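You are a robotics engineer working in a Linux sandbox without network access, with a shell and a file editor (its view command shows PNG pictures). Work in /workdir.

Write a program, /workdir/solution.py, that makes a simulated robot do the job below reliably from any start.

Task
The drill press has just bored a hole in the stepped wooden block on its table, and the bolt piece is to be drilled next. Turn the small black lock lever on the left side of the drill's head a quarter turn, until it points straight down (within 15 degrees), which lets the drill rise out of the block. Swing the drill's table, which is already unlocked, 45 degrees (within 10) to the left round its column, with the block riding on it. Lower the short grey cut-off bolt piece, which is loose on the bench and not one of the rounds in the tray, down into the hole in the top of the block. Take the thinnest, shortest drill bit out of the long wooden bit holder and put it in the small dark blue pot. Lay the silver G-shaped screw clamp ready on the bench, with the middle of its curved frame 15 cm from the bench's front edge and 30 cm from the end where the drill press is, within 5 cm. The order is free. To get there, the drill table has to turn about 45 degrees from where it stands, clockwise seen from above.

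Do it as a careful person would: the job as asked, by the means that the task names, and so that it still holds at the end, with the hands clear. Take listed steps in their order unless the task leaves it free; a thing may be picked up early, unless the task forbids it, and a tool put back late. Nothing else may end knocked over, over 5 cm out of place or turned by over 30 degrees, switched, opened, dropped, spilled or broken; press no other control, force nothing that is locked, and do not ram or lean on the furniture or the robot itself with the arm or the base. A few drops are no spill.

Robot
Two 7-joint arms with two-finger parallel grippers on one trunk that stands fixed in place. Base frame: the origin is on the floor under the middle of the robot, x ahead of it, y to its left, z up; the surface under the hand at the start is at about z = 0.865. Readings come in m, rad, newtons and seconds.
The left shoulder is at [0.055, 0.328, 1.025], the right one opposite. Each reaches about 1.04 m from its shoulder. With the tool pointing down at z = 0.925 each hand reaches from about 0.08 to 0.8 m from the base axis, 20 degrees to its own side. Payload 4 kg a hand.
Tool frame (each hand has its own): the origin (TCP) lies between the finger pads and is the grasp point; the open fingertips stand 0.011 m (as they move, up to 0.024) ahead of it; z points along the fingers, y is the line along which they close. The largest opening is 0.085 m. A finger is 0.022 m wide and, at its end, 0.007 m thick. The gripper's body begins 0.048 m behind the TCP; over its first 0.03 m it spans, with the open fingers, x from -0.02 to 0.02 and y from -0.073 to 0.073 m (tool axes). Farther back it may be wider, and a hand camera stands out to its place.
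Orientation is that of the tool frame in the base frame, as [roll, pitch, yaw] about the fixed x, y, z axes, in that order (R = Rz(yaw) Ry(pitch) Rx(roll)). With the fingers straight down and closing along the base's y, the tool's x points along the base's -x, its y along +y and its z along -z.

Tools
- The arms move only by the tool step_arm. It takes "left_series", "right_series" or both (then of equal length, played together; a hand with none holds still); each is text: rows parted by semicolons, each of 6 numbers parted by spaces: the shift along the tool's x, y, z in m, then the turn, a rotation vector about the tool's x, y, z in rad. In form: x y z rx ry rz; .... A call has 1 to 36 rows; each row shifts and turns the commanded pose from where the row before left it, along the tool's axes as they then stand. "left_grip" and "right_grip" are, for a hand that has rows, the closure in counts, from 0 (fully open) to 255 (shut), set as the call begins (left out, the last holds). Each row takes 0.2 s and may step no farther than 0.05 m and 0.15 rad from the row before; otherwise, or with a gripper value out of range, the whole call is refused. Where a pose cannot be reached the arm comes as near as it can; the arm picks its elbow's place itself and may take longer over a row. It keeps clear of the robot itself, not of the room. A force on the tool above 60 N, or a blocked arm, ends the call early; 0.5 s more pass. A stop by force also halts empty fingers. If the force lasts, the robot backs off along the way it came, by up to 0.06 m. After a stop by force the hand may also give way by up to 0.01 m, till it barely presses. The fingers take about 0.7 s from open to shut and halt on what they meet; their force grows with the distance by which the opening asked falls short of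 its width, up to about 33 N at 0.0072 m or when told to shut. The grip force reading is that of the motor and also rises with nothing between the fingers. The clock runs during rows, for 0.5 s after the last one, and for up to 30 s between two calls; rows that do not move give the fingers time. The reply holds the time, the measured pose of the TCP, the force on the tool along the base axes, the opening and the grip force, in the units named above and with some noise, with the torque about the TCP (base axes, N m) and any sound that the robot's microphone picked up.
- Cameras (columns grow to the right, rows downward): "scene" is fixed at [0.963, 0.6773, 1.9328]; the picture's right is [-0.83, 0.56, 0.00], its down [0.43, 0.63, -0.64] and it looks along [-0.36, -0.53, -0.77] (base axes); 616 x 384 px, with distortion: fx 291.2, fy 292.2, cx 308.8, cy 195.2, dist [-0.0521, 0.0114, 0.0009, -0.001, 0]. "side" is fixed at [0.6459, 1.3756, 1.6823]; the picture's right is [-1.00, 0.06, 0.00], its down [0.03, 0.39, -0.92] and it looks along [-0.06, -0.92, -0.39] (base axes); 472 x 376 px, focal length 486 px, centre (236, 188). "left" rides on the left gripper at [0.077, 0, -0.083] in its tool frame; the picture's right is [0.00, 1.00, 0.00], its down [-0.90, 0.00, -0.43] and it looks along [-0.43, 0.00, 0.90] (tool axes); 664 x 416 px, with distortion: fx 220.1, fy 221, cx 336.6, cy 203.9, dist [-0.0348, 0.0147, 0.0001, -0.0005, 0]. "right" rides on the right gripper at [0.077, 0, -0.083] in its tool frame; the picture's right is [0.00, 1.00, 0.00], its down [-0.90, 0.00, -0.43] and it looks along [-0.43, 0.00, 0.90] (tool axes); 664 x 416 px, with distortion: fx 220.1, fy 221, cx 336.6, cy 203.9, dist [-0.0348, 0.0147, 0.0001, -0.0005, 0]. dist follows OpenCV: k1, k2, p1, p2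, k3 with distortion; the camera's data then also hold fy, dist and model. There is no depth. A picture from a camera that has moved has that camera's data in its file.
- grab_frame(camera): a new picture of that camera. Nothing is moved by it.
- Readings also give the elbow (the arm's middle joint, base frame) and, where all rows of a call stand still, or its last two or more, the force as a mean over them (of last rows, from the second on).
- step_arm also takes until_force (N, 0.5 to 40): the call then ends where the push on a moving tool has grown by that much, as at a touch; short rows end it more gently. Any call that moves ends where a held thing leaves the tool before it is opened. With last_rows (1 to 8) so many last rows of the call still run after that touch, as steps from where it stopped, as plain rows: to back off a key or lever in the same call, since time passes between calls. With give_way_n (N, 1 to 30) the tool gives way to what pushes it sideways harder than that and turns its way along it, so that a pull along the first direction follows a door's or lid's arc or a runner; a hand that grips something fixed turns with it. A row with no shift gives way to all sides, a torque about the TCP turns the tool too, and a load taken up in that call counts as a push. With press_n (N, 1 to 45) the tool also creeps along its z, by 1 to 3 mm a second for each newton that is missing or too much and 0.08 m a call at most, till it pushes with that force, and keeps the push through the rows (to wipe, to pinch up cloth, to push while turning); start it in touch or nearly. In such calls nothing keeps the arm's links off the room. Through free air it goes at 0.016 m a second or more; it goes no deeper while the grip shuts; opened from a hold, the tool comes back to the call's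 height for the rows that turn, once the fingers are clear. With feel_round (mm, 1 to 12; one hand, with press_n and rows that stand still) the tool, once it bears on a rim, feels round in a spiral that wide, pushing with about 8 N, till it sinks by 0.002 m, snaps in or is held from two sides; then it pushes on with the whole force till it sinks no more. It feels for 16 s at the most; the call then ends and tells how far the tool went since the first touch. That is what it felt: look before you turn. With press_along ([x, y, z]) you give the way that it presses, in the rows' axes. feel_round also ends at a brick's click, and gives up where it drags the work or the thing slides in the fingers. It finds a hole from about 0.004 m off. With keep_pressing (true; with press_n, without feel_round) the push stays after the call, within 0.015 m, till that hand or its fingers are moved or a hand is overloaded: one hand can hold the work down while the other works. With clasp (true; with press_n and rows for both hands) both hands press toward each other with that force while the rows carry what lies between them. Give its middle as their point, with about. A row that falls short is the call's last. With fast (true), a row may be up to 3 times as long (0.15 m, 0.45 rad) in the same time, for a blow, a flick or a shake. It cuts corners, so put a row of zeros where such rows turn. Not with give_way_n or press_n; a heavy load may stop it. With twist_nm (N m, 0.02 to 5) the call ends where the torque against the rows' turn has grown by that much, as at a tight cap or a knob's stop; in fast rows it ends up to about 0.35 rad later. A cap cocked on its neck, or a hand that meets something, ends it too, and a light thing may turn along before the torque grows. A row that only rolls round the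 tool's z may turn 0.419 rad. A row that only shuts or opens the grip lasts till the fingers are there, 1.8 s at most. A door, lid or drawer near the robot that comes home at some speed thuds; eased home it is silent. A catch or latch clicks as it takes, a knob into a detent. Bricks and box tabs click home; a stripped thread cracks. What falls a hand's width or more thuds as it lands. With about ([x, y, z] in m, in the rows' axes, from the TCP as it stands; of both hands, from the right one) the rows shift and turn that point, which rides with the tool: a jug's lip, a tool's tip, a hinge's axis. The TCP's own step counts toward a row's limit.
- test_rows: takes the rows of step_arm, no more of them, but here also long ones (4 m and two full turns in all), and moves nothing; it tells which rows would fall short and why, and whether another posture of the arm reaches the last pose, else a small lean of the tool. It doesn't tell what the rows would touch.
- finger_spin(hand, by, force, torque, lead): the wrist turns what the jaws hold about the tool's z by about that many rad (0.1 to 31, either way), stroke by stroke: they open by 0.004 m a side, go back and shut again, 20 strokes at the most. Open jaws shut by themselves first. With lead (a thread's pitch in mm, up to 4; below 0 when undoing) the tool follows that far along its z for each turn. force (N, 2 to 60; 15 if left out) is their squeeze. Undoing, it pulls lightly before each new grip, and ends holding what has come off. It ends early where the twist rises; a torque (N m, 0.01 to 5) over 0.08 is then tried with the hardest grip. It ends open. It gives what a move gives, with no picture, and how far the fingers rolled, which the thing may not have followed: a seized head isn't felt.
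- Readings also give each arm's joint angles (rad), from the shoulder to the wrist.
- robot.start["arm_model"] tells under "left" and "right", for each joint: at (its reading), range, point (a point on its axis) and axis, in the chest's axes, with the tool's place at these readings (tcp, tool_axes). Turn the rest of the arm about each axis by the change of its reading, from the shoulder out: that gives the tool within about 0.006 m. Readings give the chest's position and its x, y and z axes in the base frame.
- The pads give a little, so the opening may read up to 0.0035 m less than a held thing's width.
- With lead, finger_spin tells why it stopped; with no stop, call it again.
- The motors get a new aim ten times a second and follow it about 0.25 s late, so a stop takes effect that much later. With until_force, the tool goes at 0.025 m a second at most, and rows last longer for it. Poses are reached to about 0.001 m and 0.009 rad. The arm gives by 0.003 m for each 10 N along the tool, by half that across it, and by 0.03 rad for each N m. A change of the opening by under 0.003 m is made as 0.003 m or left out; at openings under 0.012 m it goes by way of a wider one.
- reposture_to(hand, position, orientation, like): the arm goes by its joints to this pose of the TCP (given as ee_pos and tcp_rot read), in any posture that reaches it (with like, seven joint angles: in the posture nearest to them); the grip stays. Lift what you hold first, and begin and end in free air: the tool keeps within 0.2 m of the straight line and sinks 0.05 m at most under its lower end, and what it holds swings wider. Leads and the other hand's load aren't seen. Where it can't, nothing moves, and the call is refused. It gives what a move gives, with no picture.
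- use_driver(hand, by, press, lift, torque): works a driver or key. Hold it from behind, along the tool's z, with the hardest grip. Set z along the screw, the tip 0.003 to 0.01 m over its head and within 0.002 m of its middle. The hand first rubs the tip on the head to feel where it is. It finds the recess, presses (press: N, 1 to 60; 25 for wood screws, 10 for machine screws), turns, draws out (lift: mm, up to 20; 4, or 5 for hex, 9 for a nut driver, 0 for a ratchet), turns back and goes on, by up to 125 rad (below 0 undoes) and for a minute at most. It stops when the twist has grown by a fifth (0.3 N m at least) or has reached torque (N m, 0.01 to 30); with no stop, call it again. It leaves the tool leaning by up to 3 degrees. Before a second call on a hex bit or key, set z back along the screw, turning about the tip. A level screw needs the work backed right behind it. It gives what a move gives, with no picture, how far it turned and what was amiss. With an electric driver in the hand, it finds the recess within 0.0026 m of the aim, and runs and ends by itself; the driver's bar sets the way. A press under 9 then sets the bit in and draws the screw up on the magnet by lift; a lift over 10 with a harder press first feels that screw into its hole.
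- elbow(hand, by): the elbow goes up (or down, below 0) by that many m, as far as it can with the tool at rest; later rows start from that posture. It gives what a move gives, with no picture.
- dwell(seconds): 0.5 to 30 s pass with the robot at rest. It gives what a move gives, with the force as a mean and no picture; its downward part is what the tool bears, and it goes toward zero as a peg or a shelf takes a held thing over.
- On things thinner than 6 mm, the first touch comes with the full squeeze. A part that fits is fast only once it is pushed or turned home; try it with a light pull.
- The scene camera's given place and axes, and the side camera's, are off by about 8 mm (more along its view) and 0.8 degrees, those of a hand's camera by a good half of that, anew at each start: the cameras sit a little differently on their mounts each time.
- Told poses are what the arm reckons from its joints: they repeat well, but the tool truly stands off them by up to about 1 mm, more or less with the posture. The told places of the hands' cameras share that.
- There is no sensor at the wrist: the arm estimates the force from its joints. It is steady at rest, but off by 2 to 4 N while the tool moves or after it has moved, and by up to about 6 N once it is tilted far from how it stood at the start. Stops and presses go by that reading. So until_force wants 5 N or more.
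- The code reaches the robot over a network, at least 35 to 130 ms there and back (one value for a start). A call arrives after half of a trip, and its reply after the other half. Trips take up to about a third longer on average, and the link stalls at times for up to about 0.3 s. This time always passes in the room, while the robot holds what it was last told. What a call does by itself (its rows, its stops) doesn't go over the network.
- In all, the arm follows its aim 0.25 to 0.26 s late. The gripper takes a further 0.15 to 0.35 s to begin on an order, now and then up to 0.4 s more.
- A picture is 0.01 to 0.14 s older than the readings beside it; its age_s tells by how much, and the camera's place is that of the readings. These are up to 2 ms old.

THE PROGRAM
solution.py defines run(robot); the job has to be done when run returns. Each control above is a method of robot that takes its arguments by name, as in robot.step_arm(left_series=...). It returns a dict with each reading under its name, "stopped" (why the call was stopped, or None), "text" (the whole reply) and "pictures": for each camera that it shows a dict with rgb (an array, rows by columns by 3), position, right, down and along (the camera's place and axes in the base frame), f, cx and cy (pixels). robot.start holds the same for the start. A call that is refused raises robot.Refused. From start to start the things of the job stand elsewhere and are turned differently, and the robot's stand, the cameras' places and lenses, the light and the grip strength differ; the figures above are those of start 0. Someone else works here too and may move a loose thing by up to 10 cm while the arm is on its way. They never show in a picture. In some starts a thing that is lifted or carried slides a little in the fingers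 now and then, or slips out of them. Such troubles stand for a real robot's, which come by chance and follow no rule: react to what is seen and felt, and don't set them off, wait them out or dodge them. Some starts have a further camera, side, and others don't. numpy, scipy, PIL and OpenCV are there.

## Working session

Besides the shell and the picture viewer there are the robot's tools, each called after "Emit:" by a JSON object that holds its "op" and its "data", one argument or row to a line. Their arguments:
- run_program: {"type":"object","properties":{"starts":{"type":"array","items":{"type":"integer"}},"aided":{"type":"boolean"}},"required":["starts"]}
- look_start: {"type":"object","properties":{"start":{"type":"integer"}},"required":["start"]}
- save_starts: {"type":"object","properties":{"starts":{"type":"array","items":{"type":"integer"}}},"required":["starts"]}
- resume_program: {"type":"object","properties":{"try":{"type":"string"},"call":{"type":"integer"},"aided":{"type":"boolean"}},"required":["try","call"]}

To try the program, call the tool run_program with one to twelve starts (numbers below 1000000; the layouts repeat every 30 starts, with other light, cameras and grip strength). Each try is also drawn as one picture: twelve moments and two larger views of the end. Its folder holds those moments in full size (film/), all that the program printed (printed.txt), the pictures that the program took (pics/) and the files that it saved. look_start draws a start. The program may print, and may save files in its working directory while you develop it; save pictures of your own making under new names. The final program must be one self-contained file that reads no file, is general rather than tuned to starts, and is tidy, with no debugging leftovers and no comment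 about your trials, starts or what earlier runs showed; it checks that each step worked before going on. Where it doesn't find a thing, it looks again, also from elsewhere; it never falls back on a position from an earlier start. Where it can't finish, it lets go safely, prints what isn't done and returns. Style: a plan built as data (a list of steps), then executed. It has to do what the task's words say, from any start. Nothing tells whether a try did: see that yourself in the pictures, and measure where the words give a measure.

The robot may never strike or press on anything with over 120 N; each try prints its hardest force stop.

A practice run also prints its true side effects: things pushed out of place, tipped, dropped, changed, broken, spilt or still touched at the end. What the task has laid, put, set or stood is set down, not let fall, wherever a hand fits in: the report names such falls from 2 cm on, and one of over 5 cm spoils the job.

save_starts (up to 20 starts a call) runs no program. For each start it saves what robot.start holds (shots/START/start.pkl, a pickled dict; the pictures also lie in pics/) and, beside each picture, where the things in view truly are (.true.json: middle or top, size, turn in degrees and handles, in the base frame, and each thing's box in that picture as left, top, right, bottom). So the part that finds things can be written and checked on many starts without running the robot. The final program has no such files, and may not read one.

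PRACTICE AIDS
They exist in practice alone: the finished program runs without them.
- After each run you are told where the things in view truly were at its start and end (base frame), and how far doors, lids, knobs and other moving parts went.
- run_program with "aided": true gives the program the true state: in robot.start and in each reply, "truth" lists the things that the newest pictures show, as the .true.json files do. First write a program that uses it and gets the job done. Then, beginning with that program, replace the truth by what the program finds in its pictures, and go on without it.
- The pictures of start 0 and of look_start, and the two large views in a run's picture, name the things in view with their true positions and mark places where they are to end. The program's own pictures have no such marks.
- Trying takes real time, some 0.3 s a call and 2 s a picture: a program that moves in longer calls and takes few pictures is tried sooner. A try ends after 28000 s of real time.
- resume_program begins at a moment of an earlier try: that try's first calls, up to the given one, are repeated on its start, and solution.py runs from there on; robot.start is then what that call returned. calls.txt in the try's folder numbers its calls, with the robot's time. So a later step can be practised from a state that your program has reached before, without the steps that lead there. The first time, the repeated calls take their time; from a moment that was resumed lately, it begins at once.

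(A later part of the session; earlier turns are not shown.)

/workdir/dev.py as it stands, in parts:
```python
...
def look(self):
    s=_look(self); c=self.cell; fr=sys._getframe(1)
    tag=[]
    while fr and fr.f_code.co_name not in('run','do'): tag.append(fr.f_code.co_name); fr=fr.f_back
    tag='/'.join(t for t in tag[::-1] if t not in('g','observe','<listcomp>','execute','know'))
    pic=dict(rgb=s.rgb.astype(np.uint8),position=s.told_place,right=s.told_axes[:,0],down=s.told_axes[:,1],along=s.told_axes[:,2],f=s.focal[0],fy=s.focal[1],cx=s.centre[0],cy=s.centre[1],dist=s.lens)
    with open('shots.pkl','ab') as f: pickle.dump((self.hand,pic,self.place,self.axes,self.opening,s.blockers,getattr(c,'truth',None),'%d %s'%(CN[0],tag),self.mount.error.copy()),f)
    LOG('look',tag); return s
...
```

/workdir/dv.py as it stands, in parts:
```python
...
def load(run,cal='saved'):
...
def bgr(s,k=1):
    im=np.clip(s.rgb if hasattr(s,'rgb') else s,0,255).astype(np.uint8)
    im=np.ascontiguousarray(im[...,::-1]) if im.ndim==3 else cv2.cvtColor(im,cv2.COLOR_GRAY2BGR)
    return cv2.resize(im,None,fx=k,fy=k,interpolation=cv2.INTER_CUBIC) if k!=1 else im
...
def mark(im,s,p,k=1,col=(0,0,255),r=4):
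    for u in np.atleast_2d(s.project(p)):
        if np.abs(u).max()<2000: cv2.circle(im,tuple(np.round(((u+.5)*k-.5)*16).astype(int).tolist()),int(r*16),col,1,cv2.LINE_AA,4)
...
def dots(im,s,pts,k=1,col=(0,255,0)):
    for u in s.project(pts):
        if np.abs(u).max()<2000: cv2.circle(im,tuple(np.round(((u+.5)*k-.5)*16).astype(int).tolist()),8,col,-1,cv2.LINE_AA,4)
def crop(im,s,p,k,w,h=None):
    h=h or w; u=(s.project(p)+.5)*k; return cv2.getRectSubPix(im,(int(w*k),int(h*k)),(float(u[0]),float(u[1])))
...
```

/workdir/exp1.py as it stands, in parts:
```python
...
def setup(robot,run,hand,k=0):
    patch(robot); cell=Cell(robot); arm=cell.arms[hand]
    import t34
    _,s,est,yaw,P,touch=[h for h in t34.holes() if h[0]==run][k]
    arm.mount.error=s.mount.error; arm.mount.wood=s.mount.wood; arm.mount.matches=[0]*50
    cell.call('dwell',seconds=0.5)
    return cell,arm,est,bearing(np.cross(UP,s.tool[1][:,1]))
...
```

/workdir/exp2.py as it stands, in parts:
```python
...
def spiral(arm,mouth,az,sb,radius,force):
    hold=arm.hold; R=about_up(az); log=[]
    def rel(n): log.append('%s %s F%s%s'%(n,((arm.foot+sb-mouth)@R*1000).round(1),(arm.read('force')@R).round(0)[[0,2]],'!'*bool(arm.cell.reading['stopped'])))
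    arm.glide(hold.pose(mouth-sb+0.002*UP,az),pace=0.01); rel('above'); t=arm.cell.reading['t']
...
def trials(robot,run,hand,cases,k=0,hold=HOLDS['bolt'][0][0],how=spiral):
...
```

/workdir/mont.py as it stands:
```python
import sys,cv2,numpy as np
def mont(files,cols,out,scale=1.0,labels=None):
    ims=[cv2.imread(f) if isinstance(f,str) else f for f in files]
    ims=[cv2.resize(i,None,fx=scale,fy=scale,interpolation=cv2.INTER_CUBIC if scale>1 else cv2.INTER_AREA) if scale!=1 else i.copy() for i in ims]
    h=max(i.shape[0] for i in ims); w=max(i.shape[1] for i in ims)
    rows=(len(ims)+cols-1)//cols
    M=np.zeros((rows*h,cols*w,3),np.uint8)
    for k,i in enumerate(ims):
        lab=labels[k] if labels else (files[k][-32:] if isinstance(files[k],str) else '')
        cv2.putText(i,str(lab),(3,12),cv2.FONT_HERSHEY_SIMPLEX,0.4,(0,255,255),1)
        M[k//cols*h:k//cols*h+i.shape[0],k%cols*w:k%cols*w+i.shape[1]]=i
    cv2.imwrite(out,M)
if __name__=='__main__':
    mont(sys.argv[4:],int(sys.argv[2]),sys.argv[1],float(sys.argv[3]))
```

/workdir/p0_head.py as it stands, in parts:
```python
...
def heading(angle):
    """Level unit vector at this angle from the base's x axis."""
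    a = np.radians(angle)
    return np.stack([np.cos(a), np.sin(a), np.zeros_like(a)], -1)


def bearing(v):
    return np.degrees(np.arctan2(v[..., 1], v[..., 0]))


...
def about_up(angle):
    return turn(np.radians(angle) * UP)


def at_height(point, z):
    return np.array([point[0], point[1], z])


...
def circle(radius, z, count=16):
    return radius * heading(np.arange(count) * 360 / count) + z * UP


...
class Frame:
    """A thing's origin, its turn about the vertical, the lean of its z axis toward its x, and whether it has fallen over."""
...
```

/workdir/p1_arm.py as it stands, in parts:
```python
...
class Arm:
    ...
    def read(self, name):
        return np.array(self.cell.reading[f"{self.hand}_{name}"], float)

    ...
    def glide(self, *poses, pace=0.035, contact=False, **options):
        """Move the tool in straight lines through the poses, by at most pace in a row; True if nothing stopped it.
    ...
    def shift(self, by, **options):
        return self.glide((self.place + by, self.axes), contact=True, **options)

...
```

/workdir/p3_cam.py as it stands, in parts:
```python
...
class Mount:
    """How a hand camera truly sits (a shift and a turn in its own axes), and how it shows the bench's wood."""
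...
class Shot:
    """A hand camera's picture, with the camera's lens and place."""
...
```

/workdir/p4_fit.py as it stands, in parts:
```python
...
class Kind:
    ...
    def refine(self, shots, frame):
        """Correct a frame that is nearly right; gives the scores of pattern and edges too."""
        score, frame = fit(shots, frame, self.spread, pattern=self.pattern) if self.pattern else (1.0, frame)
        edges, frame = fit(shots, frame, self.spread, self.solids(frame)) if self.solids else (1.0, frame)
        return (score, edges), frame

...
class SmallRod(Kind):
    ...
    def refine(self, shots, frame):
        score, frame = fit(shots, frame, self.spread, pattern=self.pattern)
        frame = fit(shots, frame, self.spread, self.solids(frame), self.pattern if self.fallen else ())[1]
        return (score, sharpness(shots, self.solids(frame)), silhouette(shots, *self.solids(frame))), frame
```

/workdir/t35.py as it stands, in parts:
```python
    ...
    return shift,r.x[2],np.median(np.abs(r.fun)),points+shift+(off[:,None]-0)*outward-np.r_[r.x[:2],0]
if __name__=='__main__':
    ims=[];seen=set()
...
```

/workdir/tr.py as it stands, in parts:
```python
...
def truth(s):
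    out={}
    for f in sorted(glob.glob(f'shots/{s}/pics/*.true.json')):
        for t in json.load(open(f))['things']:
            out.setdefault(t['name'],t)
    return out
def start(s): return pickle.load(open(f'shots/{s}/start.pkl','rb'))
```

Emit:
{"op": "resume_program", "data": {
  "try": "021_start62",
  "call": 117
}}

```text
start 62: the program crashed; ended at 284 s after 6 calls; force stops 0; side effects: bolt piece is still touched; picture: runs/029_start62/film.png
truly, at the start (base frame, m): quill lock lever middle [0.61, -0.203, 1.272], turned to 90.0 degrees (shut 0.0, open 90.0); drill table middle [0.676, -0.247, 0.978], turned to 0.0 degrees (shut 0.0, open 60.0); cut-off bolt piece middle [0.277, -0.092, 0.878], turned -39.0 degrees; holding block bore top [0.652, -0.261, 1.009], turned -90.0 degrees; 3 mm drill bit middle [0.91, 0.486, 0.903], turned 30.0 degrees; dip pot middle [1.003, 0.131, 0.89], turned -140.0 degrees; rusty screw clamp middle [0.552, 0.195, 0.877], turned -90.0 degrees; workbench top [0.65, 0.59, 0.865], turned -90.0 degrees; start button middle [0.589, -0.247, 1.289], slid to -0.0 (shut 0.0, open 0.004); chuck sleeve middle [0.652, -0.261, 1.155], turned to 0.0 degrees (shut -290.0, open 700.0); speed dial middle [0.582, -0.267, 1.319], turned to -0.0 degrees (shut 0.0, open 220.0); 9.5 mm drill bit middle [0.652, -0.261, 1.089], turned -90.0 degrees; chuck collar middle [0.652, -0.261, 1.179], turned to -0.0 degrees (shut 0.0, open 360.0); vice screw middle [0.57, 0.419, 0.908], turned to -0.0 degrees (shut -4200.0, open 3540.0); quill middle [0.652, -0.261, 1.256], slid to -0.0 (shut -0.036, open 0.014); split holding block middle [0.652, -0.255, 1.01], turned -90.0 degrees
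truly, at the end (base frame, m): quill lock lever middle [0.635, -0.201, 1.247], turned to -0.0 degrees (shut 0.0, open 90.0); drill table middle [0.708, -0.174, 0.978], turned to 44.8 degrees (shut 0.0, open 60.0); cut-off bolt piece middle [0.663, -0.148, 1.055], turned -36.0 degrees; holding block bore top [0.682, -0.166, 1.009], turned -135.0 degrees; 3 mm drill bit middle [0.91, 0.486, 0.903], turned 30.0 degrees; dip pot middle [1.003, 0.131, 0.89], turned -140.0 degrees; rusty screw clamp middle [0.552, 0.195, 0.877], turned -90.0 degrees; workbench top [0.65, 0.59, 0.865], turned -90.0 degrees; split holding block middle [0.686, -0.163, 1.01], turned -135.0 degrees; 9.5 mm drill bit middle [0.652, -0.261, 1.125], turned -90.0 degrees; chuck sleeve middle [0.652, -0.261, 1.191], turned to 0.0 degrees (shut -290.0, open 700.0); chuck collar middle [0.652, -0.261, 1.215], turned to -0.0 degrees (shut 0.0, open 360.0); table collar middle [0.781, -0.25, 0.96], slid to -0.013 (shut 0.0, open 0.13); aluminium round middle [0.683, -0.027, 0.874], turned 12.0 degrees; start button middle [0.589, -0.247, 1.289], slid to -0.0 (shut 0.0, open 0.004); aluminium round middle [0.729, -0.034, 0.874], turned 100.0 degrees
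truly, parts that move: quill lock lever turns from 0 (shut) to 90 (open) degrees: 90 at the start, -0 to 90 on the way, -0 at the end; drill table turns from 0 (shut) to 60 (open) degrees: 0 at the start, 0 to 44.8 on the way, 44.8 at the end; start button slides from 0 (shut) to 4 (open) mm: -0 at the start, -0 to -0 on the way, -0 at the end; chuck sleeve turns from -290 (shut) to 700 (open) degrees: 0 at the start, 0 to 0 on the way, 0 at the end; speed dial turns from 0 (shut) to 220 (open) degrees: -0 at the start, -0 to -0 on the way, -0 at the end; chuck collar turns from 0 (shut) to 360 (open) degrees: -0 at the start, -0 to -0 on the way, -0 at the end; vice screw turns from -4200 (shut) to 3540 (open) degrees: -0 at the start, -0 to -0 on the way, -0 at the end; quill slides from -36 (shut) to 14 (open) mm: -0 at the start, -0 to -0 on the way, -0 at the end
Traceback (most recent call last):
  File "/workdir/exp3.py", line 17, in run
    trials(robot,'021_start62','right',[(0,0,t)]*2+[(0,1,t),(0,-1,t),(1,0,t),(-1,0,t),(0,1.7,t),(0,-1.7,t),(2,0,t),(-2,0,t),(0,0,t)],how=hook)
    ~~~~~~^^^^^^^^^^^^^^^^^^^^^^^^^^^^^^^^^^^^^^^^^^^^^^^^^^^^^^^^^^^^^^^^^^^^^^^^^^^^^^^^^^^^^^^^^^^^^^^^^^^^^^^^^^^^^^^^^^^^^^^^^^^^^^^^^^^^
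  File "/workdir/exp2.py", line 16, in trials
    T=cell.truth; pre='%s tilt %s in tool %s'%((dx,dy,*args),T['cut-off bolt piece']['tilt'],((T['cut-off bolt piece']['centre']-arm.place)@arm.axes*1000).round(0)[[0,2]])
      ^^^^^^^^^^
AttributeError: 'Cell' object has no attribute 'truth'
```

Emit:
{"op": "resume_program", "data": {
  "try": "021_start62",
  "call": 117,
  "aided": true
}}

```text
start 62: the program ran to its end; ended at 485 s after 101 calls; force stops 0; side effects: bolt piece is still touched; picture: runs/030_start62/film.png
truly, at the start (base frame, m): quill lock lever middle [0.61, -0.203, 1.272], turned to 90.0 degrees (shut 0.0, open 90.0); drill table middle [0.676, -0.247, 0.978], turned to 0.0 degrees (shut 0.0, open 60.0); cut-off bolt piece middle [0.277, -0.092, 0.878], turned -39.0 degrees; holding block bore top [0.652, -0.261, 1.009], turned -90.0 degrees; 3 mm drill bit middle [0.91, 0.486, 0.903], turned 30.0 degrees; dip pot middle [1.003, 0.131, 0.89], turned -140.0 degrees; rusty screw clamp middle [0.552, 0.195, 0.877], turned -90.0 degrees; workbench top [0.65, 0.59, 0.865], turned -90.0 degrees; start button middle [0.589, -0.247, 1.289], slid to -0.0 (shut 0.0, open 0.004); chuck sleeve middle [0.652, -0.261, 1.155], turned to 0.0 degrees (shut -290.0, open 700.0); speed dial middle [0.582, -0.267, 1.319], turned to -0.0 degrees (shut 0.0, open 220.0); 9.5 mm drill bit middle [0.652, -0.261, 1.089], turned -90.0 degrees; chuck collar middle [0.652, -0.261, 1.179], turned to -0.0 degrees (shut 0.0, open 360.0); vice screw middle [0.57, 0.419, 0.908], turned to -0.0 degrees (shut -4200.0, open 3540.0); quill middle [0.652, -0.261, 1.256], slid to -0.0 (shut -0.036, open 0.014); split holding block middle [0.652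, -0.255, 1.01], turned -90.0 degrees
truly, at the end (base frame, m): quill lock lever middle [0.635, -0.201, 1.247], turned to -0.0 degrees (shut 0.0, open 90.0); drill table middle [0.708, -0.174, 0.978], turned to 44.8 degrees (shut 0.0, open 60.0); cut-off bolt piece middle [0.669, -0.141, 1.056], turned -35.0 degrees; holding block bore top [0.669, -0.141, 1.009], turned -139.0 degrees; 3 mm drill bit middle [0.91, 0.486, 0.903], turned 30.0 degrees; dip pot middle [1.003, 0.131, 0.89], turned -140.0 degrees; rusty screw clamp middle [0.552, 0.195, 0.877], turned -90.0 degrees; workbench top [0.65, 0.59, 0.865], turned -90.0 degrees; split holding block middle [0.674, -0.138, 1.01], turned -139.0 degrees; 9.5 mm drill bit middle [0.652, -0.261, 1.125], turned -90.0 degrees; chuck sleeve middle [0.652, -0.261, 1.191], turned to 0.0 degrees (shut -290.0, open 700.0); chuck collar middle [0.652, -0.261, 1.215], turned to -0.0 degrees (shut 0.0, open 360.0); table collar middle [0.781, -0.25, 0.96], slid to -0.013 (shut 0.0, open 0.13); aluminium round middle [0.683, -0.027, 0.874], turned 12.0 degrees; aluminium round middle [0.729, -0.034, 0.874], turned 100.0 degrees; start button middle [0.589, -0.247, 1.289], slid to -0.0 (shut 0.0, open 0.004)
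truly, parts that move: quill lock lever turns from 0 (shut) to 90 (open) degrees: 90 at the start, -0 to 90 on the way, -0 at the end; drill table turns from 0 (shut) to 60 (open) degrees: 0 at the start, 0 to 44.8 on the way, 44.8 at the end; start button slides from 0 (shut) to 4 (open) mm: -0 at the start, -0 to -0 on the way, -0 at the end; chuck sleeve turns from -290 (shut) to 700 (open) degrees: 0 at the start, 0 to 0 on the way, 0 at the end; speed dial turns from 0 (shut) to 220 (open) degrees: -0 at the start, -0 to -0 on the way, -0 at the end; chuck collar turns from 0 (shut) to 360 (open) degrees: -0 at the start, -0 to -0 on the way, -0 at the end; vice screw turns from -4200 (shut) to 3540 (open) degrees: -0 at the start, -0 to -0 on the way, -0 at the end; quill slides from -36 (shut) to 14 (open) mm: -0 at the start, -0 to -0 on the way, -0 at the end
FAILED (0, 0, -25) tilt 1 in tool [-10.  25.] hooked [-5.6 -1.8 -3. ] F6.0 | end [-8.6  0.4  0.3] F2.0! | stopped in row 36 
FAILED (0, 0, -25) tilt 1 in tool [-11.  25.] hooked [-5.5 -1.  -3.3] F4.0 | end [-9.1  1.4  0.9] F2.0! | stopped in row 29 
FAILED (0, 1, -25) tilt 1 in tool [-11.  25.] hooked [-7.6 -0.  -3. ] F2.0 | end [-7.4  0.1  1. ] F2.0! | stopped in row 28 
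FAILED (0, -1, -25) tilt 1 in tool [-11.  25.] hooked [-6.5 -0.7 -2.4] F2.0 | end [-7.5  0.6  1. ] F2.0! | stopped in row 28 
FAILED (1, 0, -25) tilt 1 in tool [-10.  25.] hooked [-7.1 -0.  -3.1] F2.0 | end [-7.7  0.2  1.2] F2.0! | stopped in row 31 
FAILED (-1, 0, -25) tilt 1 in tool [-10.  25.] hooked [-6.  -0.9 -2.7] F2.0 | end [-8.1  1.1 -0.5] F0.0! | stopped in row 36 
FAILED (0, 1.7, -25) tilt 1 in tool [-10.  25.] hooked [-6.5  0.1 -3.1] F2.0 | end [-8.   1.1 -0.1] F1.0! | stopped in row 11 
FAILED (0, -1.7, -25) tilt 1 in tool [-10.  25.] hooked [-7.4 -0.1 -2.6] F2.0 | end [-7.8 -0.3 -0. ] F1.0! | stopped in row 33 
FAILED (2, 0, -25) tilt 1 in tool [-10.  25.] hooked [-7.2 -0.9 -2.1] F2.0 | end [-7.9  0.6  0.1] F0.0! | stopped in row 25 
FAILED (-2, 0, -25) tilt 1 in tool [-9. 25.] hooked [-7.4 -0.8 -3.1] F1.0 | end [-7.   0.9 -0.1] F2.0! | stopped in row 36 
FAILED (0, 0, -25) tilt 1 in tool [-10.  24.] hooked [-6.8 -0.1 -3.4] F2.0 | end [-9.   1.  -1.2] F2.0! | stopped in row 36
```

```bash
cd /workdir && cat > exp3.py <<'E'
from exp2 import *
def hook(arm,mouth,az,sb,tilt):
    hold=arm.hold; side=np.sign(tilt); u=side*heading(az); v=heading(az+90); R=about_up(az); log=[]
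    low=hold.foot+BOLT_RADIUS*side*heading(0)@aim(0,hold.pitch)+sb@aim(az,hold.pitch)
    def pose(out,aside,z,t):
        axes=aim(az,hold.pitch+t*tilt)
        return mouth+(out*u+aside*v+z*UP)/1000-axes@low,axes
    edge=lambda: arm.place+arm.axes@low
    def rel(n): log.append('%s %s F%s%s'%(n,((edge()-mouth)@R*1000).round(1),(arm.read('force')@R).round(0)[2],'!'*bool(arm.cell.reading['stopped'])))
    arm.glide(pose(2,0,4,1),pace=0.01)
    arm.glide(*[pose(*p) for p in((2,0,-2.5,1),(3,1.5,-3,1),(4.5,-1.5,-3.3,1),(6,0,-3.5,1))],pace=0.001,contact=True); rel('hooked')
    arm.glide(*[pose(*p) for p in((9.5,0,-4.2,.55),(12,0,-5,.1),(12,0,-6.5,-.2),(12,0,-12,0))],pace=0.004,contact=True,until_force=9); rel('end')
    log.append(str(arm.cell.reading['stopped'])[:18])
    if arm.foot[2]-mouth[2]<-0.007: arm.shift(-0.007*u+0.002*UP,pace=0.002)
    return arm.foot[2]-mouth[2]-0.002,' | '.join(log)
def run(robot):
    t=-22
    trials(robot,'021_start62','right',[(0,0,t)]*2+[(0,1,t),(0,-1,t),(1,0,t),(-1,0,t),(0,1.7,t),(0,-1.7,t),(2,0,t),(-2,0,t),(0,0,t)],how=hook)
E
```

```text
(no output)
```

Emit:
{"op": "resume_program", "data": {
  "try": "021_start62",
  "call": 117,
  "aided": true
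}}

```text
start 62: the program ran to its end; ended at 496 s after 111 calls; force stops 0; side effects: bolt piece is still touched; picture: runs/031_start62/film.png
truly, at the start (base frame, m): quill lock lever middle [0.61, -0.203, 1.272], turned to 90.0 degrees (shut 0.0, open 90.0); drill table middle [0.676, -0.247, 0.978], turned to 0.0 degrees (shut 0.0, open 60.0); cut-off bolt piece middle [0.277, -0.092, 0.878], turned -39.0 degrees; holding block bore top [0.652, -0.261, 1.009], turned -90.0 degrees; 3 mm drill bit middle [0.91, 0.486, 0.903], turned 30.0 degrees; dip pot middle [1.003, 0.131, 0.89], turned -140.0 degrees; rusty screw clamp middle [0.552, 0.195, 0.877], turned -90.0 degrees; workbench top [0.65, 0.59, 0.865], turned -90.0 degrees; start button middle [0.589, -0.247, 1.289], slid to -0.0 (shut 0.0, open 0.004); chuck sleeve middle [0.652, -0.261, 1.155], turned to 0.0 degrees (shut -290.0, open 700.0); speed dial middle [0.582, -0.267, 1.319], turned to -0.0 degrees (shut 0.0, open 220.0); 9.5 mm drill bit middle [0.652, -0.261, 1.089], turned -90.0 degrees; chuck collar middle [0.652, -0.261, 1.179], turned to -0.0 degrees (shut 0.0, open 360.0); vice screw middle [0.57, 0.419, 0.908], turned to -0.0 degrees (shut -4200.0, open 3540.0); quill middle [0.652, -0.261, 1.256], slid to -0.0 (shut -0.036, open 0.014); split holding block middle [0.652, -0.255, 1.01], turned -90.0 degrees
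truly, at the end (base frame, m): quill lock lever middle [0.635, -0.201, 1.247], turned to -0.0 degrees (shut 0.0, open 90.0); drill table middle [0.708, -0.174, 0.978], turned to 44.8 degrees (shut 0.0, open 60.0); cut-off bolt piece middle [0.691, -0.165, 1.055], turned -35.0 degrees; holding block bore top [0.691, -0.165, 1.009], turned -135.0 degrees; 3 mm drill bit middle [0.91, 0.486, 0.903], turned 30.0 degrees; dip pot middle [1.003, 0.131, 0.89], turned -140.0 degrees; rusty screw clamp middle [0.552, 0.195, 0.877], turned -90.0 degrees; workbench top [0.65, 0.59, 0.865], turned -90.0 degrees; split holding block middle [0.695, -0.162, 1.01], turned -135.0 degrees; 9.5 mm drill bit middle [0.652, -0.261, 1.125], turned -90.0 degrees; chuck sleeve middle [0.652, -0.261, 1.191], turned to 0.0 degrees (shut -290.0, open 700.0); chuck collar middle [0.652, -0.261, 1.215], turned to -0.0 degrees (shut 0.0, open 360.0); table collar middle [0.781, -0.25, 0.96], slid to -0.013 (shut 0.0, open 0.13); table lock lever middle [0.806, -0.32, 0.962], turned to 0.9 degrees (shut 0.0, open 90.0); aluminium round middle [0.683, -0.027, 0.874], turned 12.0 degrees; aluminium round middle [0.729, -0.034, 0.874], turned 100.0 degrees
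truly, parts that move: quill lock lever turns from 0 (shut) to 90 (open) degrees: 90 at the start, -0 to 90 on the way, -0 at the end; drill table turns from 0 (shut) to 60 (open) degrees: 0 at the start, 0 to 44.8 on the way, 44.8 at the end; start button slides from 0 (shut) to 4 (open) mm: -0 at the start, -0 to -0 on the way, -0 at the end; chuck sleeve turns from -290 (shut) to 700 (open) degrees: 0 at the start, 0 to 0 on the way, 0 at the end; speed dial turns from 0 (shut) to 220 (open) degrees: -0 at the start, -0 to -0 on the way, -0 at the end; chuck collar turns from 0 (shut) to 360 (open) degrees: -0 at the start, -0 to -0 on the way, -0 at the end; vice screw turns from -4200 (shut) to 3540 (open) degrees: -0 at the start, -0 to -0 on the way, -0 at the end; quill slides from -36 (shut) to 14 (open) mm: -0 at the start, -0 to -0 on the way, -0 at the end
IN     (0, 0, -22) tilt 1 in tool [-10.  25.] hooked [-5.3 -0.3 -2.8] F3.0 | end [-12.5   0.1 -11.4] F1.0 | None
IN     (0, 0, -22) tilt 1 in tool [-10.  25.] hooked [-5.5 -0.6 -3. ] F3.0 | end [-12.8   0.8 -10.2] F4.0 | None
IN     (0, 1, -22) tilt 1 in tool [-10.  25.] hooked [-5.2 -0.6 -2.9] F1.0 | end [-12.7   1.5 -11.2] F4.0 | None
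IN     (0, -1, -22) tilt 1 in tool [-11.  24.] hooked [-5.2 -0.9 -3.1] F4.0 | end [-12.9   0.2 -11.2] F3.0 | None
IN     (1, 0, -22) tilt 1 in tool [-10.  25.] hooked [-5.1 -1.  -3.3] F2.0 | end [-13.2   0.6 -11.2] F1.0 | None
IN     (-1, 0, -22) tilt 1 in tool [-10.  25.] hooked [-5.9 -0.2 -3. ] F1.0 | end [-12.4   0.4 -11.6] F4.0 | None
IN     (0, 1.7, -22) tilt 1 in tool [-10.  25.] hooked [-5.4 -1.3 -3.3] F5.0 | end [-12.7   0.8 -11.4] F2.0 | None
IN     (0, -1.7, -22) tilt 1 in tool [-10.  25.] hooked [-4.9  0.2 -3.5] F4.0 | end [-12.6  -0.1 -12.5] F3.0 | None
IN     (2, 0, -22) tilt 2 in tool [-10.  25.] hooked [-6.7 -0.2 -3.4] F4.0 | end [-11.    0.1 -10.2] F3.0 | None
IN     (-2, 0, -22) tilt 1 in tool [-10.  24.] hooked [-5.4 -0.6 -3.1] F3.0 | end [-12.5   1.4 -12.4] F2.0 | None
IN     (0, 0, -22) tilt 1 in tool [-10.  24.] hooked [-4.7  0.4 -3.4] F2.0 | end [-12.8  -0.5 -12.1] F1.0 | None
```

```bash
cd /workdir && python3 - <<'E'
s=open('exp3.py').read()
s=s[:s.index('def run')]+'''def level(robot):
    cell,arm,est,az=setup(robot,'021_start64','right'); hold=arm.hold=HOLDS['bolt'][1][0]; R=about_up(az)
    est=np.array([0.6812,-0.3672,1.033]); print(hold.pitch,hold.foot)
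    for dx,dy in[(0,0),(0,1),(0,-1),(1.5,0),(-1.5,0),(0,2),(0,-2),(0,0)]:
        arm.glide(hold.pose(est+0.01*UP-0.05*heading(az),az),pace=0.01); arm.look(); T=cell.truth; est=at_height(np.array(T['holding block bore']['top']),1.033)
        pre='%s tilt %s in tool %s'%((dx,dy),T['cut-off bolt piece']['tilt'],((T['cut-off bolt piece']['centre']-arm.place)@arm.axes*1000).round(0))
        d,log=hook(arm,est+R@[dx/1000,dy/1000,0],az,np.zeros(3),22); print('IN    ' if d<-0.009 else 'FAILED',pre,log)
        arm.shift((est[2]+0.01-arm.foot[2])*UP,pace=0.004)
def run(robot):
    t=-22
    if robot.start['left_grip_width']>0.02: return level(robot)
    trials(robot,'021_start66','left',[(0,0,t)]*2+[(0,1,t),(0,-1,t),(1,0,t),(-1,0,t),(0,1.7,t),(0,-1.7,t),(0,0,t)],how=hook)
'''
open('exp3.py','w').write(s)
E
```

```text
(no output)
```

Emit:
{"op": "resume_program", "data": {
  "try": "021_start66",
  "call": 114,
  "aided": true
}}

```text
start 66: the program ran to its end; ended at 424 s after 83 calls; force stops 0; side effects: bolt piece is still touched; picture: runs/032_start66/film.png
truly, at the start (base frame, m): quill lock lever middle [0.61, -0.203, 1.272], turned to 90.0 degrees (shut 0.0, open 90.0); drill table middle [0.676, -0.247, 0.978], turned to 0.0 degrees (shut 0.0, open 60.0); cut-off bolt piece middle [0.451, 0.116, 0.878], turned 17.0 degrees; holding block bore top [0.652, -0.261, 1.009], turned -90.0 degrees; dip pot middle [1.034, 0.134, 0.89], turned 57.0 degrees; rusty screw clamp middle [0.552, 0.195, 0.877], turned -90.0 degrees; start button middle [0.589, -0.247, 1.289], slid to -0.0 (shut 0.0, open 0.004); chuck sleeve middle [0.652, -0.261, 1.155], turned to 0.0 degrees (shut -290.0, open 700.0); speed dial middle [0.582, -0.267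, 1.319], turned to -0.0 degrees (shut 0.0, open 220.0); 9.5 mm drill bit middle [0.652, -0.261, 1.089], turned -90.0 degrees; chuck collar middle [0.652, -0.261, 1.179], turned to -0.0 degrees (shut 0.0, open 360.0); vice screw middle [0.57, 0.419, 0.908], turned to -0.0 degrees (shut -4200.0, open 3540.0); quill middle [0.652, -0.261, 1.256], slid to -0.0 (shut -0.036, open 0.014); split holding block middle [0.652, -0.255, 1.01], turned -90.0 degrees; clamp pad middle [0.515, 0.184, 0.877], slid to 0.0 (shut -0.034, open 0.058); vice jaw middle [0.57, 0.51, 0.897], slid to -0.0 (shut -0.035, open 0.03)
truly, at the end (base frame, m): quill lock lever middle [0.635, -0.201, 1.247], turned to -0.0 degrees (shut 0.0, open 90.0); drill table middle [0.707, -0.175, 0.978], turned to 44.1 degrees (shut 0.0, open 60.0); cut-off bolt piece middle [0.67, -0.122, 1.049], turned 20.0 degrees; holding block bore top [0.672, -0.127, 1.009], turned -142.0 degrees; dip pot middle [1.034, 0.134, 0.89], turned 57.0 degrees; rusty screw clamp middle [0.552, 0.195, 0.877], turned -90.0 degrees; split holding block middle [0.676, -0.124, 1.01], turned -142.0 degrees; 9.5 mm drill bit middle [0.652, -0.261, 1.125], turned -90.0 degrees; chuck sleeve middle [0.652, -0.261, 1.191], turned to 0.0 degrees (shut -290.0, open 700.0); chuck collar middle [0.652, -0.261, 1.215], turned to -0.0 degrees (shut 0.0, open 360.0); table collar middle [0.781, -0.25, 0.96], slid to -0.013 (shut 0.0, open 0.13); stock tray middle [0.71, 0.02, 0.873], turned -90.0 degrees; start button middle [0.589, -0.247, 1.289], slid to -0.0 (shut 0.0, open 0.004); table lock lever middle [0.807, -0.319, 0.962], turned to 0.6 degrees (shut 0.0, open 90.0); speed dial middle [0.582, -0.267, 1.319], turned to -0.0 degrees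 (shut 0.0, open 220.0); drill press cord middle [0.968, -0.098, 0.968]
truly, parts that move: quill lock lever turns from 0 (shut) to 90 (open) degrees: 90 at the start, -0 to 90 on the way, -0 at the end; drill table turns from 0 (shut) to 60 (open) degrees: 0 at the start, 0 to 44.1 on the way, 44.1 at the end; start button slides from 0 (shut) to 4 (open) mm: -0 at the start, -0 to -0 on the way, -0 at the end; chuck sleeve turns from -290 (shut) to 700 (open) degrees: 0 at the start, 0 to 0 on the way, 0 at the end; speed dial turns from 0 (shut) to 220 (open) degrees: -0 at the start, -0 to -0 on the way, -0 at the end; chuck collar turns from 0 (shut) to 360 (open) degrees: -0 at the start, -0 to -0 on the way, -0 at the end; vice screw turns from -4200 (shut) to 3540 (open) degrees: -0 at the start, -0 to -0 on the way, -0 at the end; quill slides from -36 (shut) to 14 (open) mm: -0 at the start, -0 to -0 on the way, -0 at the end
IN     (0, 0, -22) tilt 0 in tool [-14.  22.] hooked [-5.8 -0.6 -2.4] F5.0 | end [-12.7   1.2 -12.8] F2.0 | None
FAILED (0, 0, -22) tilt 1 in tool [-14.  22.] hooked [-5.3 -0.9 -2.8] F5.0 | end [-12.4  -0.2  -2.8] F1.0! | stopped in row 28 
FAILED (0, 1, -22) tilt 24 in tool [-14.  20.] hooked [-5.6  0.2 -2.8] F2.0 | end [-12.5  -0.3  -3.2] F2.0! | stopped in row 28 
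FAILED (0, -1, -22) tilt 24 in tool [-14.  20.] hooked [-6.1 -0.4 -3.1] F3.0 | end [-13.1  -0.7  -3. ] F3.0! | stopped in row 28 
FAILED (1, 0, -22) tilt 25 in tool [-14.  20.] hooked [-6.3 -0.5 -3.1] F2.0 | end [-13.5  -0.2  -3.4] F2.0! | stopped in row 28 
FAILED (-1, 0, -22) tilt 25 in tool [-13.  20.] hooked [-5.3 -1.1 -3.4] F4.0 | end [-12.2   0.9  -3.5] F12.0 | None
FAILED (0, 1.7, -22) tilt 25 in tool [-14.  20.] hooked [-6.  -0.7 -3.2] F4.0 | end [-13.2   0.4  -3.5] F3.0! | stopped in row 28 
FAILED (0, -1.7, -22) tilt 26 in tool [-14.  20.] hooked [-5.7  0.2 -2.8] F5.0 | end [-11.7  -0.1  -3.7] F3.0! | stopped in row 28 
FAILED (0, 0, -22) tilt 27 in tool [-14.  20.] hooked [-5.8  1.  -3. ] F2.0 | end [-11.5  -0.6  -4. ] F10.0 | None
```

Emit:
{"op": "resume_program", "data": {
  "try": "021_start64",
  "call": 229,
  "aided": true
}}

```text
start 64: the program ran to its end; ended at 692 s after 65 calls; force stops 0; side effects: bolt piece is still touched; picture: runs/033_start64/film.png
truly, at the start (base frame, m): quill lock lever middle [0.61, -0.403, 1.272], turned to 90.0 degrees (shut 0.0, open 90.0); drill table middle [0.676, -0.447, 0.978], turned to 0.0 degrees (shut 0.0, open 60.0); cut-off bolt piece middle [0.495, -0.114, 0.878], turned -68.0 degrees; holding block bore top [0.652, -0.461, 1.009], turned -90.0 degrees; dip pot middle [0.98, -0.066, 0.89], turned 177.0 degrees; rusty screw clamp middle [0.552, -0.005, 0.877], turned -90.0 degrees; workbench top [0.65, 0.39, 0.865], turned -90.0 degrees; start button middle [0.589, -0.447, 1.289], slid to -0.0 (shut 0.0, open 0.004); vice jaw middle [0.57, 0.31, 0.897], slid to -0.0 (shut -0.035, open 0.03); chuck sleeve middle [0.652, -0.461, 1.155], turned to 0.0 degrees (shut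 -290.0, open 700.0); 9.5 mm drill bit middle [0.652, -0.461, 1.089], turned -90.0 degrees; stop button middle [0.592, -0.485, 1.289], slid to -0.0 (shut 0.0, open 0.004); chuck collar middle [0.652, -0.461, 1.179], turned to -0.0 degrees (shut 0.0, open 360.0); speed dial middle [0.582, -0.467, 1.319], turned to -0.0 degrees (shut 0.0, open 220.0); vice screw middle [0.57, 0.219, 0.908], turned to -0.0 degrees (shut -4200.0, open 3540.0); drill vice middle [0.57, 0.297, 0.893], turned -90.0 degrees
truly, at the end (base frame, m): quill lock lever middle [0.634, -0.401, 1.247], turned to 1.8 degrees (shut 0.0, open 90.0); drill table middle [0.708, -0.374, 0.978], turned to 44.5 degrees (shut 0.0, open 60.0); cut-off bolt piece middle [0.682, -0.368, 1.057], turned 118.0 degrees; holding block bore top [0.681, -0.368, 1.009], turned -138.0 degrees; dip pot middle [0.98, -0.066, 0.89], turned 177.0 degrees; rusty screw clamp middle [0.552, -0.005, 0.877], turned -90.0 degrees; workbench top [0.65, 0.39, 0.865], turned -90.0 degrees; split holding block middle [0.686, -0.365, 1.01], turned -138.0 degrees; 9.5 mm drill bit middle [0.652, -0.461, 1.125], turned -90.0 degrees; second chuck jaw middle [0.656, -0.455, 1.176], slid to 0.0 (shut -0.002, open 0.004); third chuck jaw middle [0.644, -0.46, 1.176], slid to 0.0 (shut -0.002, open 0.004); chuck sleeve middle [0.652, -0.461, 1.191], turned to 0.0 degrees (shut -290.0, open 700.0); table collar middle [0.781, -0.45, 0.96], slid to -0.013 (shut 0.0, open 0.13); chuck collar middle [0.652, -0.461, 1.215], turned to -0.0 degrees (shut 0.0, open 360.0); aluminium round middle [0.683, -0.227, 0.874], turned 12.0 degrees; aluminium round middle [0.729, -0.234, 0.874], turned 100.0 degrees
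truly, parts that move: quill lock lever turns from 0 (shut) to 90 (open) degrees: 90 at the start, 1.8 to 90 on the way, 1.8 at the end; drill table turns from 0 (shut) to 60 (open) degrees: 0 at the start, 0 to 45.5 on the way, 44.5 at the end; start button slides from 0 (shut) to 4 (open) mm: -0 at the start, -0 to -0 on the way, -0 at the end; vice jaw slides from -35 (shut) to 30 (open) mm: -0 at the start, -0 to -0 on the way, -0 at the end; chuck sleeve turns from -290 (shut) to 700 (open) degrees: 0 at the start, 0 to 0 on the way, 0 at the end; stop button slides from 0 (shut) to 4 (open) mm: -0 at the start, -0 to -0 on the way, -0 at the end; chuck collar turns from 0 (shut) to 360 (open) degrees: -0 at the start, -0 to -0 on the way, -0 at the end; speed dial turns from 0 (shut) to 220 (open) degrees: -0 at the start, -0 to -0 on the way, -0 at the end
0 [-0.025   0.      0.0191]
IN     (0, 0) tilt 0 in tool [-10.   0.  19.] hooked [ 5.7 -0.1 -3. ] F-3.0 | end [ 11.8  -0.  -11.3] F-0.0 | None
IN     (0, 1) tilt 0 in tool [-10.   0.  20.] hooked [ 6.7 -0.3 -3. ] F1.0 | end [ 11.9  -0.5 -11.6] F1.0 | None
IN     (0, -1) tilt 1 in tool [-10.   0.  19.] hooked [ 7.3 -0.2 -3.3] F1.0 | end [ 12.1  -0.5 -11.8] F-0.0 | None
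IN     (1.5, 0) tilt 1 in tool [-11.  -0.  19.] hooked [ 6.1 -1.  -3.2] F2.0 | end [ 11.8   1.1 -11.9] F1.0 | None
IN     (-1.5, 0) tilt 1 in tool [-11.   0.  19.] hooked [ 6.9 -1.  -3.4] F0.0 | end [ 11.4  -0.2 -10.4] F1.0 | None
IN     (0, 2) tilt 1 in tool [-10.  -0.  19.] hooked [ 6.2 -0.7 -3.4] F0.0 | end [ 12.3   0.4 -11.5] F-1.0 | None
IN     (0, -2) tilt 1 in tool [-11.  -0.  19.] hooked [ 6.7 -0.9 -3.3] F-2.0 | end [ 12.7   0.3 -11.7] F1.0 | None
IN     (0, 0) tilt 1 in tool [-10.  -0.  19.] hooked [ 5.6  0.1 -3.5] F-2.0 | end [ 12.2   0.1 -11. ] F0.0 | None
```

```bash
cd /workdir && cat > t36.py <<'E'
from dv import *
out=[]
for d in sorted(glob.glob('runs/0[12]*/shots.pkl')):
    run=d.split('/')[1]
    if int(run[:3])>21 or int(run[:3])<15: continue
    try: S=load(run)
    except Exception as e: continue
    for a,b in zip(S,S[1:]):
        if all('bolt' in s.tag and s.tag.endswith('is_still_there') for s in(a,b)) and b.truth and 'cut-off bolt piece' in b.truth and b.truth['cut-off bolt piece']['tilt']<3:
            out.append((run,[s.__dict__|{'mount':dict(error=s.mount.error,wood=s.mount.wood)} for s in(a,b)]))
pickle.dump(out,open('picks.pkl','wb')); print(len(out))
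E
python3 t36.py; cat > t37.py <<'E'
from dv import *
def picks():
    for run,ds in pickle.load(open('picks.pkl','rb')):
        S=[]
        for d in ds:
            s=Shot.__new__(Shot); s.__dict__.update(d); m=Mount(); m.__dict__.update(d['mount']); s.mount=m; S.append(s)
        yield run,S
if __name__=='__main__':
  ims=[]
  for run,(a,s) in picks():
    t=at_height(np.array(s.truth['cut-off bolt piece']['centre']),BENCH_HEIGHT); az=bearing(np.cross(UP,s.tool[1][:,1])); R=about_up(az)
    fa=BOLT.refine([a],Frame(t))[1]; f=BOLT.refine([s],fa)[1]
    print(run,'p %.0f'%np.degrees(np.arctan2(-s.tool[1][2,2],s.tool[1][2,0])),((fa.origin-t)@R*1000)[:2].round(1),((f.origin-t)@R*1000)[:2].round(1))
    k=6; im=bgr(s,k); dots(im,s,f.origin+circle(BOLT_RADIUS,BOLT_LENGTH),k); mark(im,s,t+BOLT_LENGTH*UP,k,r=2)
    c=crop(im,s,t+BOLT_LENGTH*UP,k,36); cv2.putText(c,run[2:3]+run[9:],(2,14),0,.5,(0,255,255),1); ims.append(c)
  ims=ims[:21]; ims+=[ims[0]*0]*(21-len(ims))
  cv2.imwrite('v.png',np.vstack([np.hstack(ims[i:i+7]) for i in(0,7,14)]))
E
python3 t37.py
```

```text
22
016_start0 p 50 [-0.9  0.7] [-1.3  0.3]
016_start0 p 50 [-0.2  0.4] [-0.6 -0.2]
016_start18 p 50 [-0.1 -0.2] [-0.6 -1.4]
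016_start26 p 50 [ 1.4 -0.1] [ 1.  -1.3]
016_start7 p 50 [ 1.  -1.2] [2.4 1.1]
017_start23 p 50 [0.4 0.5] [-0.5 -0.2]
017_start26 p 50 [ 1. -1.] [ 0.9 -0.9]
017_start7 p 50 [1.4 0. ] [ 1.9 -0.7]
019_start39 p 50 [ 0.6 -0.8] [ 1.9 -2.4]
020_start12 p 50 [-0.7  0.7] [-0.4  0.1]
020_start16 p 50 [-0.2  1.2] [-0.1  0.2]
021_start60 p 50 [ 0.1 -0.2] [-0.8  0.9]
021_start60 p 50 [-0.1 -0.2] [-0.6 -0.6]
021_start61 p 50 [-1.1  0.1] [-1.1 -0.6]
021_start62 p 50 [-0.2 -0.1] [-0.7 -0.6]
021_start63 p 50 [1.1 1.3] [1.2 0.5]
021_start64 p 50 [-0.3 -1.6] [ 0.1 -2. ]
021_start64 p 50 [ 0.3 -1.7] [-0.5 -2.1]
021_start65 p 50 [ 0.3 -0.5] [ 1.  -0.3]
021_start66 p 50 [ 2.4 -0.7] [ 1.4 -0.9]
021_start67 p 50 [ 0.3 -1. ] [1.3 1.4]
021_start68 p 50 [-0.4  0.2] [-0.3  0.9]
```

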